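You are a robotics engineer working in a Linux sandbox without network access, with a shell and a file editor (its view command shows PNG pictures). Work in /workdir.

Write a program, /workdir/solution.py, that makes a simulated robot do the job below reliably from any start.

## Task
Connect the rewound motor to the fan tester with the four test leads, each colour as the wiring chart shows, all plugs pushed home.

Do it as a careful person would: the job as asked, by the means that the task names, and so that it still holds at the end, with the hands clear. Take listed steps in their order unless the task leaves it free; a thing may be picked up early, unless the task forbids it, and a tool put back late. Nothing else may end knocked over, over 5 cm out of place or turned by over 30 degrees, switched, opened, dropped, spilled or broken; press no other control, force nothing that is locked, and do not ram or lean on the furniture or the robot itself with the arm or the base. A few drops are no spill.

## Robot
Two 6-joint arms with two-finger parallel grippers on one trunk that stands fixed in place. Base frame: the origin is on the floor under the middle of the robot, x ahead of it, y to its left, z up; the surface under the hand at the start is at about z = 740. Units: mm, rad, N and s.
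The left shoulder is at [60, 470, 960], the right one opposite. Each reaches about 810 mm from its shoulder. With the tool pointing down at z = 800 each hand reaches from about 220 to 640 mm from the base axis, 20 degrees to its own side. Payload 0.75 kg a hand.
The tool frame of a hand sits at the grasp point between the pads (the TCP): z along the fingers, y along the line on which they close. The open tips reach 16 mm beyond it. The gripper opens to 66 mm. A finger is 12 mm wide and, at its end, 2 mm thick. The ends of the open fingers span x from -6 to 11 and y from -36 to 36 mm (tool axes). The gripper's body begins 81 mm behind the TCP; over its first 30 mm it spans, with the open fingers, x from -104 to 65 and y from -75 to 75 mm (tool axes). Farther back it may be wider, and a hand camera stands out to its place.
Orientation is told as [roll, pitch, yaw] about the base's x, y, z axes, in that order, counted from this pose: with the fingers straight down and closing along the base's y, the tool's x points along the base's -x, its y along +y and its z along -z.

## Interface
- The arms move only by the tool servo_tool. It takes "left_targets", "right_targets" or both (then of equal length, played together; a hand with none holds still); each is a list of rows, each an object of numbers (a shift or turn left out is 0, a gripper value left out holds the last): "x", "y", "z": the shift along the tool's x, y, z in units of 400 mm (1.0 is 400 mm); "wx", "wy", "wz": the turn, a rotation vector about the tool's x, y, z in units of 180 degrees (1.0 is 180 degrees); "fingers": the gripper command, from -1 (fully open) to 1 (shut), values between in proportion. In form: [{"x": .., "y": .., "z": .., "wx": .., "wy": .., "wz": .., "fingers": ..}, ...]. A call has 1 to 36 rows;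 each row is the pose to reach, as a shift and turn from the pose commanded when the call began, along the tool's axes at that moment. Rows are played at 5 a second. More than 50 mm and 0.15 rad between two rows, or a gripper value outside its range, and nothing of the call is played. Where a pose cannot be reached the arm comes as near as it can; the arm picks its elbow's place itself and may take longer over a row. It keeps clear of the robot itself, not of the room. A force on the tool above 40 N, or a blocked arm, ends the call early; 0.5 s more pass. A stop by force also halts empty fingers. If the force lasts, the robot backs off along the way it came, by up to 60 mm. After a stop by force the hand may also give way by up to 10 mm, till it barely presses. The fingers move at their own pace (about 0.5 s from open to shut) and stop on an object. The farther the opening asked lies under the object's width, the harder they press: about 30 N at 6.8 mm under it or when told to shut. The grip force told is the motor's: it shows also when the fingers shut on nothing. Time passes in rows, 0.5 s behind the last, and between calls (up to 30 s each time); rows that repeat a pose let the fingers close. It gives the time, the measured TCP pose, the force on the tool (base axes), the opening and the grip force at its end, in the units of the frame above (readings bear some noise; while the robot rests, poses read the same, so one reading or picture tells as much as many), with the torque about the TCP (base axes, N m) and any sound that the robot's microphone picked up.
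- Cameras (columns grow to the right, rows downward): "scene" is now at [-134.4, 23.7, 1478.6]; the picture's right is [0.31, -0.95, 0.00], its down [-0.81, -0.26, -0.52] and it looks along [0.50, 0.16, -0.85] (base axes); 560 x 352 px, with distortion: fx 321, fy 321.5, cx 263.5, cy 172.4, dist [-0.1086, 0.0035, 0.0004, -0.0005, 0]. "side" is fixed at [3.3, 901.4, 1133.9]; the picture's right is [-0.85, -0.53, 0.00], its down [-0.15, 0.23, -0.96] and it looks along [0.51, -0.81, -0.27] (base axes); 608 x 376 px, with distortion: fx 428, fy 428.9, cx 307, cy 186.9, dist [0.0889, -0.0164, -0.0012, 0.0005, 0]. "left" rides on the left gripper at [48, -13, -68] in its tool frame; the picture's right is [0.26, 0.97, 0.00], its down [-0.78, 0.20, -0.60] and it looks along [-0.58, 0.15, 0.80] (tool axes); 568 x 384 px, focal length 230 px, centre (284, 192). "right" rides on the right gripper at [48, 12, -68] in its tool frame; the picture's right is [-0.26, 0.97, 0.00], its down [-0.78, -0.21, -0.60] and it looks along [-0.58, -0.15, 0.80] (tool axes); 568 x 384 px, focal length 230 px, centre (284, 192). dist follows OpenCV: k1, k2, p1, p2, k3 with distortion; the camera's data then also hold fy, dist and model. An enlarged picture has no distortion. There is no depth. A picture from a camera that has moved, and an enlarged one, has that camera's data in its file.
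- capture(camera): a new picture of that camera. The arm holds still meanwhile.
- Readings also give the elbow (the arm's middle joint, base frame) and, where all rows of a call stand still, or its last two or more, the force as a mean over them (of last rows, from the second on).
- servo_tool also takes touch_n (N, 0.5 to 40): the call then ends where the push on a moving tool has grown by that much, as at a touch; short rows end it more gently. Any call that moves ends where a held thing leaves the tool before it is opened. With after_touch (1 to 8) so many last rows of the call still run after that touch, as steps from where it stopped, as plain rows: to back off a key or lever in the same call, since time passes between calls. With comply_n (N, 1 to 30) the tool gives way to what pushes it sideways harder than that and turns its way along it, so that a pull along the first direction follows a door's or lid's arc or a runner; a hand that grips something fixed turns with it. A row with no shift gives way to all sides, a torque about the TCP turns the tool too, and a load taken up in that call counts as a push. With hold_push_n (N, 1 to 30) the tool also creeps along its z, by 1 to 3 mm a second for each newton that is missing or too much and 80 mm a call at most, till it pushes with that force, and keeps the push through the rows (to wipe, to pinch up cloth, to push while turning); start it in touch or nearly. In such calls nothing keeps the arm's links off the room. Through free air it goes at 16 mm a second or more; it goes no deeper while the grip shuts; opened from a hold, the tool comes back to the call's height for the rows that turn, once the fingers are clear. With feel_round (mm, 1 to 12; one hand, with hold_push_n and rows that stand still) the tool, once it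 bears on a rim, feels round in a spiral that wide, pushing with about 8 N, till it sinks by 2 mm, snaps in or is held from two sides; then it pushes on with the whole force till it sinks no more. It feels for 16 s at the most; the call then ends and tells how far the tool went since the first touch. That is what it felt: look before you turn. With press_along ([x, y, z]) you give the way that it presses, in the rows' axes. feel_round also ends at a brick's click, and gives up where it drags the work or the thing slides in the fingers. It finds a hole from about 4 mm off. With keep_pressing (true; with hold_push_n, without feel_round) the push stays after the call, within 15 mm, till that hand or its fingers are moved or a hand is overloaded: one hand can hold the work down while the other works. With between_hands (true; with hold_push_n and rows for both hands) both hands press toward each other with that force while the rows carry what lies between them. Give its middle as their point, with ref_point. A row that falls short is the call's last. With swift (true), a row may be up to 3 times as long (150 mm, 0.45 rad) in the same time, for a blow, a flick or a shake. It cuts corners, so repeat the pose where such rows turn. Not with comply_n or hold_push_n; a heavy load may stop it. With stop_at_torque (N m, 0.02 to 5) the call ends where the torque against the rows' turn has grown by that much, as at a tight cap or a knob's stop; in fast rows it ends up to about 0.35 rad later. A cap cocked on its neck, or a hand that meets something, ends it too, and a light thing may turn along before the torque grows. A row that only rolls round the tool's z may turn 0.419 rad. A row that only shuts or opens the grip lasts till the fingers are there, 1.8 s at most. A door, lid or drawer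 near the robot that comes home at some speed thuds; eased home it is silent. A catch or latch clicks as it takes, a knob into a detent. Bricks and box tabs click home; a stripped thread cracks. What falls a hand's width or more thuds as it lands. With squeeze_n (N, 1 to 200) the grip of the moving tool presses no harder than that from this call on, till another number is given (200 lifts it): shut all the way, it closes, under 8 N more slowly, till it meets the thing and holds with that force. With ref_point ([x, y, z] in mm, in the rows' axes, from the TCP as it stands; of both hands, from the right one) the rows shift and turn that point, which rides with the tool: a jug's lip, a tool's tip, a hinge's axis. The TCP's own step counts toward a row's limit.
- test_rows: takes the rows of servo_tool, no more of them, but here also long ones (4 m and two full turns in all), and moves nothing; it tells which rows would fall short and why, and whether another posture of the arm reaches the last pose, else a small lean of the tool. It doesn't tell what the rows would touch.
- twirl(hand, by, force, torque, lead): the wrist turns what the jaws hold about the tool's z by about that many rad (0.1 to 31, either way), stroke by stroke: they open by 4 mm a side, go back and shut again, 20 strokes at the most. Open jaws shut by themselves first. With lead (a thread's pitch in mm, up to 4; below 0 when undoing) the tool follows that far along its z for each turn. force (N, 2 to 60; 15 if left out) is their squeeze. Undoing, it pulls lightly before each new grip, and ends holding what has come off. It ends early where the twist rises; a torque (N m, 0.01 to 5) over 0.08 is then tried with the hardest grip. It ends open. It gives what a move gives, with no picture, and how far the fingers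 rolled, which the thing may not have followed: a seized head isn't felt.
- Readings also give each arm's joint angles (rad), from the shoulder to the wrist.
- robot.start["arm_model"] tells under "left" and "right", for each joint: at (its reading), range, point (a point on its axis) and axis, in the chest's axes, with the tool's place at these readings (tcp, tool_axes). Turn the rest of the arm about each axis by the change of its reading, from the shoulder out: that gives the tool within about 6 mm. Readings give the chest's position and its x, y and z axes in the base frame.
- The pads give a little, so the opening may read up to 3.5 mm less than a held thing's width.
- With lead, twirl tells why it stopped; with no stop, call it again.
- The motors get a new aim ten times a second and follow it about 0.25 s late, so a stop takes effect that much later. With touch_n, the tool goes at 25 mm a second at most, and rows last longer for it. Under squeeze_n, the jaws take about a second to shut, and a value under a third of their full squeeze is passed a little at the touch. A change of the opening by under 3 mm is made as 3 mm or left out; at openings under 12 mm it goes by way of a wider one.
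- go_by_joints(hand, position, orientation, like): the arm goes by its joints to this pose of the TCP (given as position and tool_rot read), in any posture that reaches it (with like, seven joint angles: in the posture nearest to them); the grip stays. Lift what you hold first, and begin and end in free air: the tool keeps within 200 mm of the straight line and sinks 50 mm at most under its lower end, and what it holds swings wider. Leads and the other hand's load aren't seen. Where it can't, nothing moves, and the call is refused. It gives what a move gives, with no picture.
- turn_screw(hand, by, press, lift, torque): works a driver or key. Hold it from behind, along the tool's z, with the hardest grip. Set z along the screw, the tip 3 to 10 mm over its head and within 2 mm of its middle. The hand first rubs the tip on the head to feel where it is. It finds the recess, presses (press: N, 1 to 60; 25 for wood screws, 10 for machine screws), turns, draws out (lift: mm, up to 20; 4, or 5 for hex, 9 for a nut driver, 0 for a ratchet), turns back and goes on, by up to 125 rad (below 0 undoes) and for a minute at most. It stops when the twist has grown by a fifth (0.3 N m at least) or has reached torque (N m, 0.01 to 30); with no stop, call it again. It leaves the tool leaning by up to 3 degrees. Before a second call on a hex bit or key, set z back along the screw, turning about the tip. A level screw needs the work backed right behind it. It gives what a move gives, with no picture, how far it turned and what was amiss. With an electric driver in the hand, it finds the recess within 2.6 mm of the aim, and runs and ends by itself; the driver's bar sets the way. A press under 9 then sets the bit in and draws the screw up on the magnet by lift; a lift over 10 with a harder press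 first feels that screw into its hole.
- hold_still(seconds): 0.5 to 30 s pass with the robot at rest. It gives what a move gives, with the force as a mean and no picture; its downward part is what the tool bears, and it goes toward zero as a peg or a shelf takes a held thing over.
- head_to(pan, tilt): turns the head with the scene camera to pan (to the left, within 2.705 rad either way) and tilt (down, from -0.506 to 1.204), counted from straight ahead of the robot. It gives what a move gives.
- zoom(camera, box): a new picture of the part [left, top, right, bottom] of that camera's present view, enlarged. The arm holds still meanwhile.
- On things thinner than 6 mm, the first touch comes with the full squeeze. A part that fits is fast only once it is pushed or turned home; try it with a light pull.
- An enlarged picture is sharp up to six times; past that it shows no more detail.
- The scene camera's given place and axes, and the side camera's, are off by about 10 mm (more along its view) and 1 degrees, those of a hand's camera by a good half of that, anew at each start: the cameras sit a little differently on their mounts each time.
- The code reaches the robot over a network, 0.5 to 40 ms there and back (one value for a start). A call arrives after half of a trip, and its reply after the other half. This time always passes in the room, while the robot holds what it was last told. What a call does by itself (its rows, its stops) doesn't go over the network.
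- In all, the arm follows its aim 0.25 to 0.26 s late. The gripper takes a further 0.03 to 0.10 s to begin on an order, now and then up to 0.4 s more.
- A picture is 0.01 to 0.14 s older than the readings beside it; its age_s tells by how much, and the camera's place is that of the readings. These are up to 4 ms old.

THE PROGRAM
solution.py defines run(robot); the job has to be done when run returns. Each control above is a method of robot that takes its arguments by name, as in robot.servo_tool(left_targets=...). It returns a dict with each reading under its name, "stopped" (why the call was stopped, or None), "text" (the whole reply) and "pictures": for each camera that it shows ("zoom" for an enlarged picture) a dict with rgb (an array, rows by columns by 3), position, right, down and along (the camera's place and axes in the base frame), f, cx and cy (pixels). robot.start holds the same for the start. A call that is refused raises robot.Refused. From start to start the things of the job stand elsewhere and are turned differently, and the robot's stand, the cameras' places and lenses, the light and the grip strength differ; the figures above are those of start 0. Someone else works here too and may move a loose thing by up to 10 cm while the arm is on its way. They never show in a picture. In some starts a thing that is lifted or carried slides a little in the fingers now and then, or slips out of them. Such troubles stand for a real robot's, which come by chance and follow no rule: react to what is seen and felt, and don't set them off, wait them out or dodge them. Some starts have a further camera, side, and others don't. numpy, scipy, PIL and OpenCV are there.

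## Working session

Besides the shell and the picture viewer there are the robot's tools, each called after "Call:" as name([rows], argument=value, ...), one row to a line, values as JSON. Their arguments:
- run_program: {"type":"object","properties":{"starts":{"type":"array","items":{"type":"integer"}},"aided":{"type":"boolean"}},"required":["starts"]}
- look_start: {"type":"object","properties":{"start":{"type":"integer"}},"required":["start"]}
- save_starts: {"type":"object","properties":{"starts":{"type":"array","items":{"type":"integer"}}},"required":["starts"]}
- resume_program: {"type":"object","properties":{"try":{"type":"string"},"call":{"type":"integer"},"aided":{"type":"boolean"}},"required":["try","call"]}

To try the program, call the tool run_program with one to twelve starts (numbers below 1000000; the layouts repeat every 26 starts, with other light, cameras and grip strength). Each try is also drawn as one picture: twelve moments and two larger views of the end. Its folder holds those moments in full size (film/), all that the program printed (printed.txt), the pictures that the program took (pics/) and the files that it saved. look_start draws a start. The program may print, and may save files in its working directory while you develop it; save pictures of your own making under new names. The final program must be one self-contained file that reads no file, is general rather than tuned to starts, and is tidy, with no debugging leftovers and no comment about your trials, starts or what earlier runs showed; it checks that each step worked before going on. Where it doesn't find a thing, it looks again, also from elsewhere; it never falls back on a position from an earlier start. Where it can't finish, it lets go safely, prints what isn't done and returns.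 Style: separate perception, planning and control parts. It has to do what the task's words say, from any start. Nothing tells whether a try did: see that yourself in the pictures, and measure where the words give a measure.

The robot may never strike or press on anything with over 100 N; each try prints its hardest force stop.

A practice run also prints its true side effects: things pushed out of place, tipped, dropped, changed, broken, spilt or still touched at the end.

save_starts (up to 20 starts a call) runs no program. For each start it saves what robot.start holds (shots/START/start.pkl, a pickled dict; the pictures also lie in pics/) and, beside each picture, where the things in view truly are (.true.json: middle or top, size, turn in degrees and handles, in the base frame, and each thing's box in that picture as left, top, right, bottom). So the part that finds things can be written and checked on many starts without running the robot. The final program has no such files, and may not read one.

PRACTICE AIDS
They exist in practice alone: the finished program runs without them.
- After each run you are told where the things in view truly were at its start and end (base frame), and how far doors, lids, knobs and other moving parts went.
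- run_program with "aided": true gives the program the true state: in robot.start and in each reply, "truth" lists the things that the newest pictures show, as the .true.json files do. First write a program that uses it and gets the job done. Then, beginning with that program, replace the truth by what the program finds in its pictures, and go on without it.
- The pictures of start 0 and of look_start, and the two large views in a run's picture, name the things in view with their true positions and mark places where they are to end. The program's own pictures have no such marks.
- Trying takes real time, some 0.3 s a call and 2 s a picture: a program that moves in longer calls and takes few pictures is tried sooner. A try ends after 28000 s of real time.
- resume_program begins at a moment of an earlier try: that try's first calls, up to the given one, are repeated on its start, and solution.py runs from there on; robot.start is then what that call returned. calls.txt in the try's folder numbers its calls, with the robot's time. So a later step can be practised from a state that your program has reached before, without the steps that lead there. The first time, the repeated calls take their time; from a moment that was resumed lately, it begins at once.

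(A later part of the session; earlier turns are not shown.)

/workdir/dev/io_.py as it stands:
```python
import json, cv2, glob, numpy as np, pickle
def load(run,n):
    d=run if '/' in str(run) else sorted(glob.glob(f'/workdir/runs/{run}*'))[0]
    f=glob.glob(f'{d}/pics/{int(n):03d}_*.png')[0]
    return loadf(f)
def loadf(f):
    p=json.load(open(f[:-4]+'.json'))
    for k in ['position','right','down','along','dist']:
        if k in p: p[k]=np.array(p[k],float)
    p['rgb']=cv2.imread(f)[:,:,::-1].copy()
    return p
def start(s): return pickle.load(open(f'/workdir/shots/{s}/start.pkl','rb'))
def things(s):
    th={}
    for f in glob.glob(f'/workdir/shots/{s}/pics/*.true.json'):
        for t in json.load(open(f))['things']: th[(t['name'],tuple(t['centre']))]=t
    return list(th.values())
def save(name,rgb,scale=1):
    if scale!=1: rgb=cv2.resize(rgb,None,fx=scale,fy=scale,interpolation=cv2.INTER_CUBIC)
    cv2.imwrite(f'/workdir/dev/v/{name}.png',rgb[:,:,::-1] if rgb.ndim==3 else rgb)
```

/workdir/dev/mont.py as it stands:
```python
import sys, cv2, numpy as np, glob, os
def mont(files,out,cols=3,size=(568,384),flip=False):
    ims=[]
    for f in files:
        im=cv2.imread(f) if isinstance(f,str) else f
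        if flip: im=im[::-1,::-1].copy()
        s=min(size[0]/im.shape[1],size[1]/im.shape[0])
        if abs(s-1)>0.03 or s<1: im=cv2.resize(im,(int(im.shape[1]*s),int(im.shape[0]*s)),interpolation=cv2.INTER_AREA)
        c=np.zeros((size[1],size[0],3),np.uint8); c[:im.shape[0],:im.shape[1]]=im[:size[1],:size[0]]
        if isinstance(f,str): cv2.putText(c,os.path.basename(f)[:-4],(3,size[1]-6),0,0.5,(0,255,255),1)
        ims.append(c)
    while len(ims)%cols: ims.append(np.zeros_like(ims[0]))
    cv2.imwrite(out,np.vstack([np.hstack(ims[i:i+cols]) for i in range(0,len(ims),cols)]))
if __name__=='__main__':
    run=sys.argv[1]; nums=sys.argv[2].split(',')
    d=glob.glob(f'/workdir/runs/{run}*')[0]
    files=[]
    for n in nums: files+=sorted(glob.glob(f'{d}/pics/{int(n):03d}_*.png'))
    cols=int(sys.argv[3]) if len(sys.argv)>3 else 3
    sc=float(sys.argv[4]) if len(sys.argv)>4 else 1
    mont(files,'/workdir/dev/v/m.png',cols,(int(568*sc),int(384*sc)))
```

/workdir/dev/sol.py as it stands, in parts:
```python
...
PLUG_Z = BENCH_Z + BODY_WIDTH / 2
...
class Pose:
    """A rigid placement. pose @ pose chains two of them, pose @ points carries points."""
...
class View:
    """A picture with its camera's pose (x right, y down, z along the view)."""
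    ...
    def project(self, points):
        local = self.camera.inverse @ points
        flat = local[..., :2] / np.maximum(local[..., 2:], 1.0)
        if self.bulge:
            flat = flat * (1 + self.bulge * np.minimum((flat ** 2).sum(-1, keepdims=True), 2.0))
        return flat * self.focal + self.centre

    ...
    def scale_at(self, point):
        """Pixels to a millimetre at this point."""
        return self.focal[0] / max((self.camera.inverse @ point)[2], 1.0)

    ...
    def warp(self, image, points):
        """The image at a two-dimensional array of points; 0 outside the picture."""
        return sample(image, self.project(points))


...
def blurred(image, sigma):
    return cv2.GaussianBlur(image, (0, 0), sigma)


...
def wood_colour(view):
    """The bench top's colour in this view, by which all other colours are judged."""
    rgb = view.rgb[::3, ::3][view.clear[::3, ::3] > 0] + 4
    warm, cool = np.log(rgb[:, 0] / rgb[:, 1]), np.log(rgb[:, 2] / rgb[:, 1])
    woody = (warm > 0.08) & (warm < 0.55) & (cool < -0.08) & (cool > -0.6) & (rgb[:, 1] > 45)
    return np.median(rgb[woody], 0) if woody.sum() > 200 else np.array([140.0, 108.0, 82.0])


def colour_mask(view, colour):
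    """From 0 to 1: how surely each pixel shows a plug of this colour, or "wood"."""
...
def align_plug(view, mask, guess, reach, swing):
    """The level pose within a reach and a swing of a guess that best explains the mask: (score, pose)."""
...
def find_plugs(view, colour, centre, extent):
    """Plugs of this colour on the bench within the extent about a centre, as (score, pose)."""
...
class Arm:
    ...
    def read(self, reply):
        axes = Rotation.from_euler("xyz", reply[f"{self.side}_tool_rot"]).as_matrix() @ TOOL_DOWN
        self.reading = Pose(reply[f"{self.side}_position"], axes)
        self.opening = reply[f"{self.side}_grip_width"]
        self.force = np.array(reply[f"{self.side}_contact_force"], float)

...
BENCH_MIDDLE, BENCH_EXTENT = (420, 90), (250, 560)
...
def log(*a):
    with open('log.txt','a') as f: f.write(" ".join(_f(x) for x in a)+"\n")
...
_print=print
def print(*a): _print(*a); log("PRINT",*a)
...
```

View /workdir/dev/v/m.png

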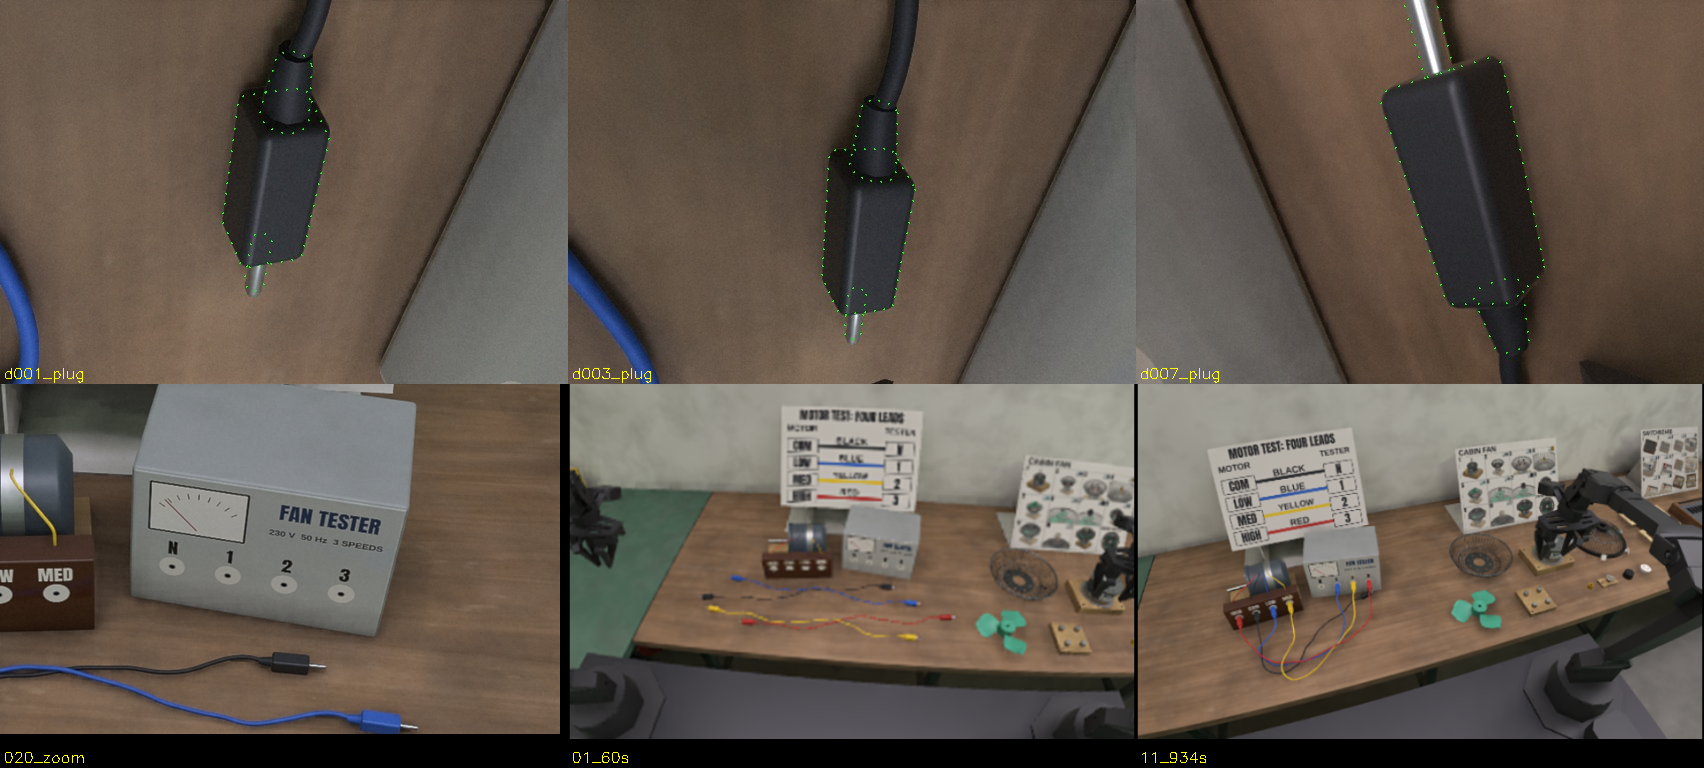

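```bash
cd /workdir/dev; L=../runs/033_start4/log.txt; sed -n '/call 362$/,/call 400$/p' $L | cut -c1-150 | grep -v "^lying\|^direc\|^refit\|_plug"; echo ...; sed -n '/call 453$/,/call 504$/p' $L | cut -c1-150 | grep -v "^lying\|^direc\|^track"| head -30; echo ...; sed -n '/call 579$/,/call 615$/p' $L | cut -c1-150 | grep -v "^lying\|^direc\|^refit\|_plug"; echo ...; tail -n 24 $L | cut -c1-150
```

```text
CHOICE black motor 2.16 (left 20.00 -5.00 0.00 0.00 False) call 362
sight ((1.20 [38.5  5.   0. ] 4.50) (0.82 [-85. -46.   0.] 172.50) (0.70 [-85.   31.5   0. ] -17.00))
astride 3.22 0.03 0.47 [-3.   1.1  0.7]
width 11.80 [-0.2  1.   2.1]
held [-1.6  0.1  0.3][-0.   1.1 -0. ] abs [-4.8  0.1 -0.2][-0.   1.1 -0. ] 0.99 73
track motor 0.92 [ 0. -0.  0.][0. 0. 0.]
insertion 4.40 0.00
      d086_high
lookout 0.95 [ 21.1 -18.2  11.3][-0.6 -0.5  0. ] 0.96 137
twist [0. 0. 0.][-1.1  4.  -8.3]
held [ 0.6  0.  -0.5][ 0.  -1.5  0. ] abs [-4.2  0.1 -0.6][-0.  -0.4  0. ] 0.80 61
      d088_near
measure [-0.8  6.2 -0.7][ 0.4 -0.  -0.2] 0.11 18
TROUBLE the motor's sockets are out of sight call 386
lay aside [370.  225.  746.5] 0.00
PRINT Setback: the motor's sockets are out of sight.
track motor 0.97 [ 0. -0.  0.][0. 0. 0.]
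inspect red 0.79
track tester 0.98 [0. 0. 0.][0. 0. 0.]
track motor 0.97 [ 0. -0.  0.][0. 0. 0.]
CHOICE black motor 2.10 (left 20.00 0.00 0.00 0.00 False) call 400
...
CHOICE black tester 5.98 (left 30.00 5.00 0.00 0.00 False) call 453
sight ((1.27 [ 2.5 -6.   0. ] 0.00))
refit [ 391.  -151.6  734.3] [-76.8   3.    0.7] 0.97 153
      d105_plug
refit [ 382.7 -157.2  741.1] [-75.8   3.4   1.9] 0.96 141
      d106_plug
refit [ 381.5 -159.4  741.8] [-76.8   1.8  -0.4] 0.99 141
      d107_plug
refit [ 380.5 -160.4  742.7] [-77.4   1.    0.4] 0.85 106
      d108_plug
astride -1.61 0.22 7.64 [-2.8  4.4 -0.1]
refit [ 382.1 -158.8  741.1] [-76.8   2.4   0.1] 0.96 136
      d109_plug
refit [ 380.5 -161.9  742.7] [-77.1   0.5   0.8] 0.91 78
      d110_plug
astride -3.28 4.64 2.74 [ 4.9 -8.7 -0.7]
refit [ 382.4 -158.6  742.6] [-75.5   2.6  -0.6] 0.98 155
      d111_plug
refit [ 380.8 -159.8  743.8] [-76.    1.8   0.8] 0.86 113
      d112_plug
astride -1.51 1.06 8.09 [ 0.2 -1.2 -0.6]
refit [ 383.4 -160.2  740.8] [-76.5   2.9  -0.1] 0.81 117
      d113_plug
refit [ 381.  -160.2  743.7] [-73.3   1.4   1.3] 0.93 90
      d114_plug
astride 4.31 5.05 1.54 [ 2.2 -1.5  8.9]
TROUBLE the fingers did not get astride the black plug call 495
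PRINT Setback: the fingers did not get astride the black plug.
inspect red 0.77
CHOICE black tester 6.67 (left 25.00 20.00 -15.00 0.00 False) call 504
...
CHOICE yellow motor 2.46 (left 20.00 0.00 0.00 0.00 False) call 579
sight ((1.30 [42. 20.  0.] 2.50))
astride -0.98 -2.16 1.93 [2.1 0.1 2.4]
width 11.80 [ 4.8 -2.3  2.7]
held [-0.2  0.2  1.5][ 0.   1.1 -0.1] abs [ 0.7  0.2 -0.5][ 0.   1.1 -0.1] 0.97 59
track motor 0.96 [ 0. -2.  0.][ 0.  0. -0.]
insertion 2.20 -5.00
      d138_high
lookout 0.89 [ 17.5 -24.6   8.7][-3.3 -0.2 -1.4] 0.92 78
twist [0. 0. 0.][-2.3  4.4 -8.6]
held [ 0.5  0.  -0.3][ 0.   0.2 -0.1] abs [ 1.3  0.2 -0.8][ 0.   1.3 -0.2] 0.95 58
      d140_near
measure [-6.5  3.9  3.4][-0.2  0.   0. ] 0.17 19
TROUBLE the motor's sockets are out of sight call 601
lay aside [395.  150.  746.5] 0.00
PRINT Setback: the motor's sockets are out of sight.
track motor 0.96 [ 0. -2.  0.][ 0.  0. -0.]
inspect red 0.77
track tester 0.98 [0. 0. 0.][0. 0. 0.]
track motor 0.96 [ 0. -2.  0.][ 0.  0. -0.]
CHOICE yellow motor 2.96 (left 20.00 -10.00 0.00 0.00 False) call 615
...
  press 8.00 [9.6 0.3 1.3] [-14.   11.3   2.8]
  press 9.50 [11.2  0.2  1.5] [-15.7   9.8   2.7]
   heard: snap call 665
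  press 11.00 [13.9  0.   1.4] [-18.7  10.4   2.8]
PUSH motor 3 left snap 1 F 11.00 lever 459.83 tip [13.9  0.   1.4]
  slack [14.1 -0.6  1.1] [-6.   6.8  6.4]
track motor 0.95 [ 0. -2.  0.][ 0.  0. -0.]
inspect red 0.77
track tester 0.98 [0. 0. 0.][0. 0. 0.]
track motor 0.95 [ 0. -2.  0.][ 0.  0. -0.]
lying yellow ()
lying yellow ()
lying yellow ()
lying yellow ()
lying yellow ()
lying yellow ()
lying yellow ()
lying yellow ()
lying yellow ()
PRINT Setback: no loose plug was found within reach.
track motor 0.94 [ 0. -2.  0.][ 0.  0. -0.]
inspect red 0.77
PRINT Not done: the yellow lead is not plugged into the tester.
PRINT Not done: the red lead is not plugged into the motor.
```

```bash
cd /workdir/dev; L=../runs/033_start4; grep -n "lying yellow" $L/log.txt | cut -c1-150 | head -14; python3 - <<'E'
import glob
from mont import mont
d='/workdir/runs/033_start4/'
z=sorted(glob.glob(d+'pics/*zoom.png'))
last=[f for f in z if int(f.split('/')[-1][:3])>668]
print([f.split('/')[-1] for f in last])
f=glob.glob(d+'d086*')+glob.glob(d+'d088*')+glob.glob(d+'d089*')+glob.glob(d+'d108*')+glob.glob(d+'d114*')+[last[5]]
mont(f,'v/m.png',3,(568,384))
E
```

```text
10:lying yellow ((1.27 [355.5 469.5] 79.00))
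61:lying yellow ((1.28 [355.5 468.5] 79.00))
83:lying yellow ((1.27 [354.5 468.5] 81.50))
107:lying yellow ((1.28 [355.5 468.5] 79.00))
162:lying yellow ((1.28 [355.5 469.5] 79.00))
280:lying yellow ((1.27 [355.5 470.5] 79.00))
345:lying yellow ((1.27 [355.5 469.5] 79.00))
377:lying yellow ((1.27 [355.5 470.5] 79.00))
434:lying yellow ((1.27 [354.5 468.5] 81.50))
470:lying yellow ((1.26 [355.5 470.5] 79.00))
534:lying yellow ((1.27 [355.5 468.5] 79.00))
565:lying yellow ((1.08 [397.5 165. ] -43.50))
628:lying yellow ()
629:lying yellow ()
['669_zoom.png', '672_zoom.png', '677_zoom.png', '682_zoom.png', '685_zoom.png', '686_zoom.png', '688_zoom.png', '690_zoom.png', '691_zoom.png', '696_zoom.png', '697_zoom.png', '701_zoom.png', '702_zoom.png', '719_zoom.png', '720_zoom.png', '721_zoom.png', '722_zoom.png', '723_zoom.png', '724_zoom.png', '743_zoom.png', '744_zoom.png', '747_zoom.png', '748_zoom.png', '751_zoom.png', '752_zoom.png']
```

View /workdir/dev/v/m.png

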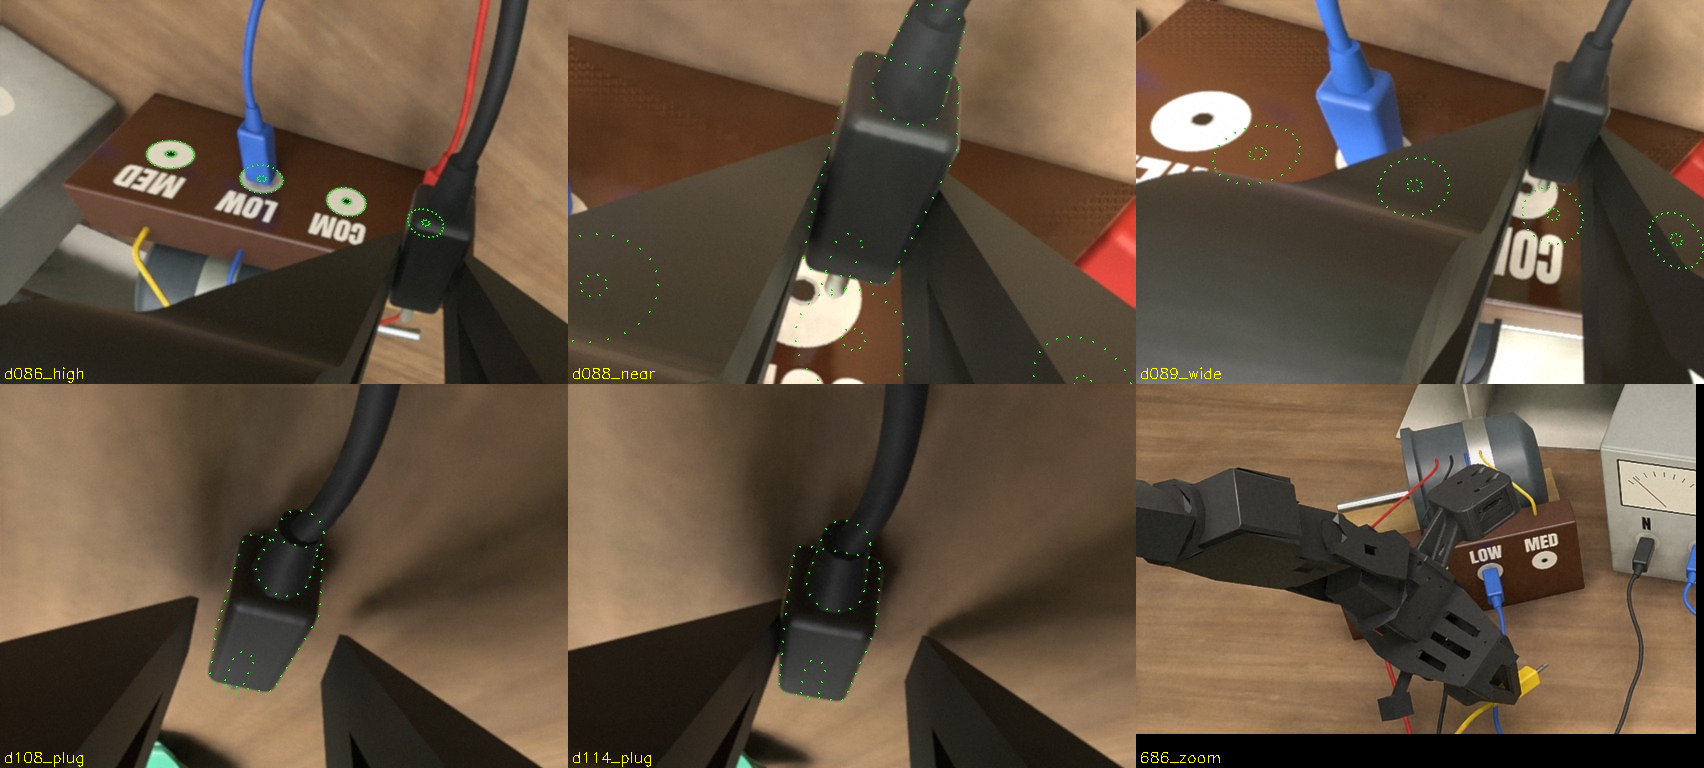

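```bash
cd /workdir/dev; cat > t10.py <<'E'
exec(open('sol.py').read())
from io_ import *
from mont import mont
d='/workdir/runs/033_start4/'
ims=[]
for f in sorted(glob.glob(d+'pics/0[12]*zoom.png'))[6:12]+[d+'pics/721_zoom.png',d+'pics/722_zoom.png']:
    v=View(loadf(f)); p=v.project(np.array([[310,-50,746.]]))[0]; _print(f[-12:],p,v.scale_at(np.array([310,-50,746.])))
    if 0<p[0]<560 and 0<p[1]<350:
        im=v.rgb[:,:,::-1].astype(np.uint8).copy(); ims.append(im)
        _print(align_plug(v,colour_mask(v,'yellow'),Pose((310,-50,PLUG_Z)),21,180)[0],[(s,p.position) for s,p in find_plugs(v,'yellow',BENCH_MIDDLE,BENCH_EXTENT)])
mont(ims,'v/m.png',2,(840,528))
for t in things(4):
    if 'yellow' in t['name']: _print(t['name'],t['centre'])
E
python3 t10.py
```

```text
019_zoom.png [381.5 499.1] 1.48312574437342
020_zoom.png [688.4 471.5] 1.414294269664974
021_zoom.png [631.9 231.7] 0.9174321034566292
022_zoom.png [195.8 212.3] 0.9061206373332132
0.6846480965614319 [(np.float64(0.7086270848910013), array([294.5, -52. , 746.5]))]
026_zoom.png [  69909.9 -100046.1] 385.4
027_zoom.png [ 157810.  -226062.9] 871.0
721_zoom.png [381.5 499.1] 1.48312574437342
722_zoom.png [696.1 456.3] 1.408638536603266
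yellow test lead [338.0, 212.0, 743.0]
yellow test plug [373.0, 481.0, 746.0]
yellow test plug [304.0, -58.0, 746.0]
```

View /workdir/dev/v/m.png

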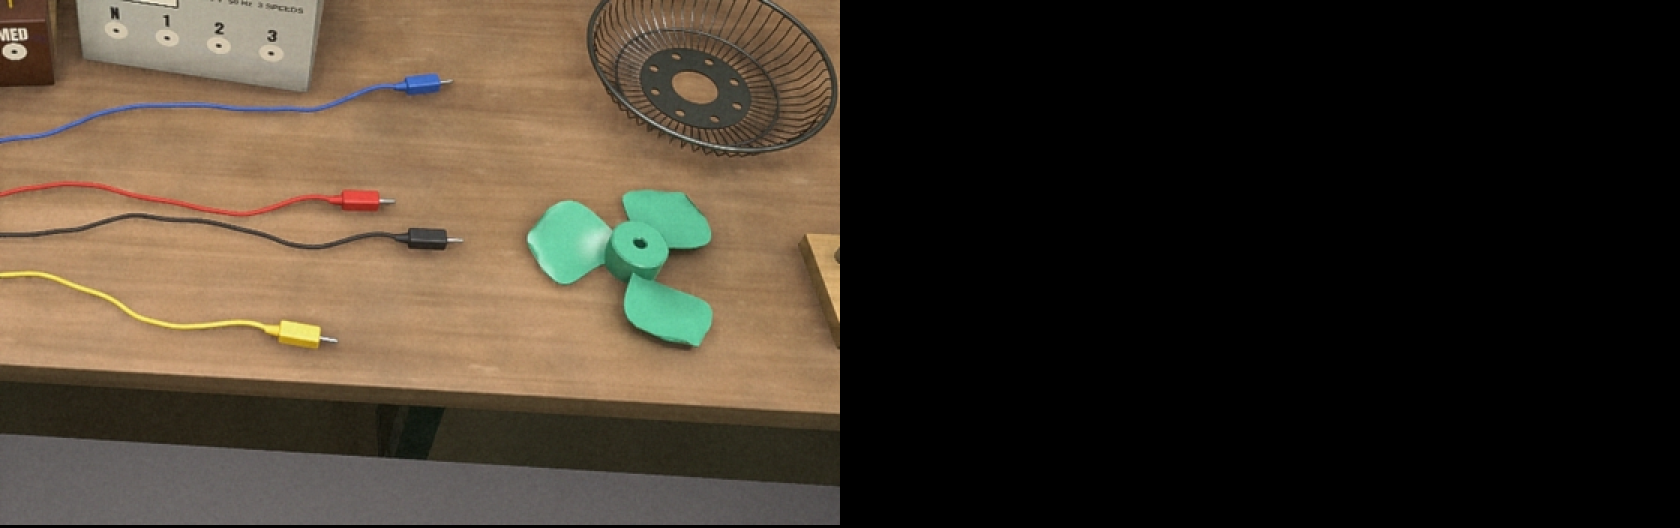

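```bash
cd /workdir/dev; cat > t11.py <<'E'
exec(open('sol.py').read())
from io_ import *
np.set_printoptions(precision=2)
v=View(loadf('/workdir/runs/033_start4/pics/022_zoom.png')); w=wood_colour(v); _print(w)
for pt in [(296,-56),(296,-50),(296,-44),(291,-50),(301,-50),(287,-50)]:
    c=v.warp(blurred(v.rgb,0.8),np.array([[*pt,PLUG_Z+4.]]))[0]; l=np.log(c+4)-np.log(w); _print(pt,c,l[0]-l[1],l[2]-l[1],l[1])
# scores of true plugs in all start pictures (scene), hand pictures too
for s in range(20):
    out=[]
    for cam in ('scene','left','right'):
        f=f'/workdir/shots/{s}/pics/000_{cam}.png'
        if not glob.glob(f): continue
        v=View(loadf(f))
        for t in json.load(open(f[:-4]+'.true.json'))['things']:
            if 'test plug' in t['name']:
                col=t['name'].split()[0]; b=t['box']; 
                if min(b[0],b[1])<3 or b[2]>v.size[0]-3 or b[3]>v.size[1]-3: continue
                crop=colour_mask(v,col)[max(int(b[1])-1,0):int(b[3])+2,max(int(b[0])-1,0):int(b[2])+2]
                area=crop.sum()/v.scale_at(np.array(t['centre'],float))**2
                out.append(f"{cam[0]}{col[:3]}{area:.0f}")
    _print(s,*out)
E
python3 t11.py
```

```text
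[166. 132.  97.]
(296, -56) [241.17 232.76 124.36] -0.19428873 -0.30414963 0.58425474
(296, -50) [240.75 232.76 124.16] -0.19597912 -0.305645 0.58423185
(296, -44) [242.88 234.89 126.47] -0.19629717 -0.2967515 0.5932131
(291, -50) [192.74 158.22  37.43] -0.036242485 -1.0567658 0.20614529
(301, -50) [242.8  236.15 125.5 ] -0.2018838 -0.30950165 0.5984731
(287, -50) [160.63 124.47  47.2 ] 0.018763542 -0.6119623 -0.027079105Traceback (most recent call last):
  File "/workdir/dev/t11.py", line 16, in <module>
    col=t['name'].split()[0]; b=t['box'];
                                ~^^^^^^^
KeyError: 'box'
```

```bash
cd /workdir/dev; ls; wc -l src/*; cp -r src src_039; cat build.sh final.sh ed.py
```

```text
base.py
build.sh
c1.py
c2.py
c3.py
col.py
curves.py
dbg.py
dm.py
e0.py
e1.py
e10.py
e11.py
e12.py
e2.py
e3.py
e4.py
e5.py
e6.py
e7.py
e8.py
e9.py
ed.py
ehead.py
final.sh
fing.py
fing2.py
fing3.py
fing4.py
io_.py
lay.py
log.txt
mont.py
p1.py
pushes.py
reach.py
sol.py
src
src_017
src_032
summ.py
t1.py
t10.py
t11.py
t2.py
t3.py
t4.py
t5.py
t6.py
t7.py
t8.py
t9.py
v
  134 src/a_head.py
  198 src/b_view.py
  144 src/c_plug.py
  136 src/d_panel.py
   79 src/e_chart.py
   39 src/h_kin.py
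  259 src/i_plan.py
  175 src/m_arm.py
  272 src/p_skills.py
  324 src/t_job.py
 1760 total
#!/bin/bash
# build.sh [extra files...]: development build with logging; final.sh makes the clean program
cd /workdir/dev; cat src/[a-z]_*.py dbg.py > sol.py; cat sol.py "$@" > ../solution.py
#!/bin/bash
cd /workdir/dev; cat src/[a-z]_*.py | grep -v '#DBG' > ../solution.py
def sub(f,a,b):
    s=open(f).read(); assert s.count(a)==1,(f,a,s.count(a)); open(f,'w').write(s.replace(a,b))
def between(f,a,b,new):
    s=open(f).read(); i=s.index(a); j=s.index(b,i) if b else len(s); open(f,'w').write(s[:i]+new+s[j:])
```

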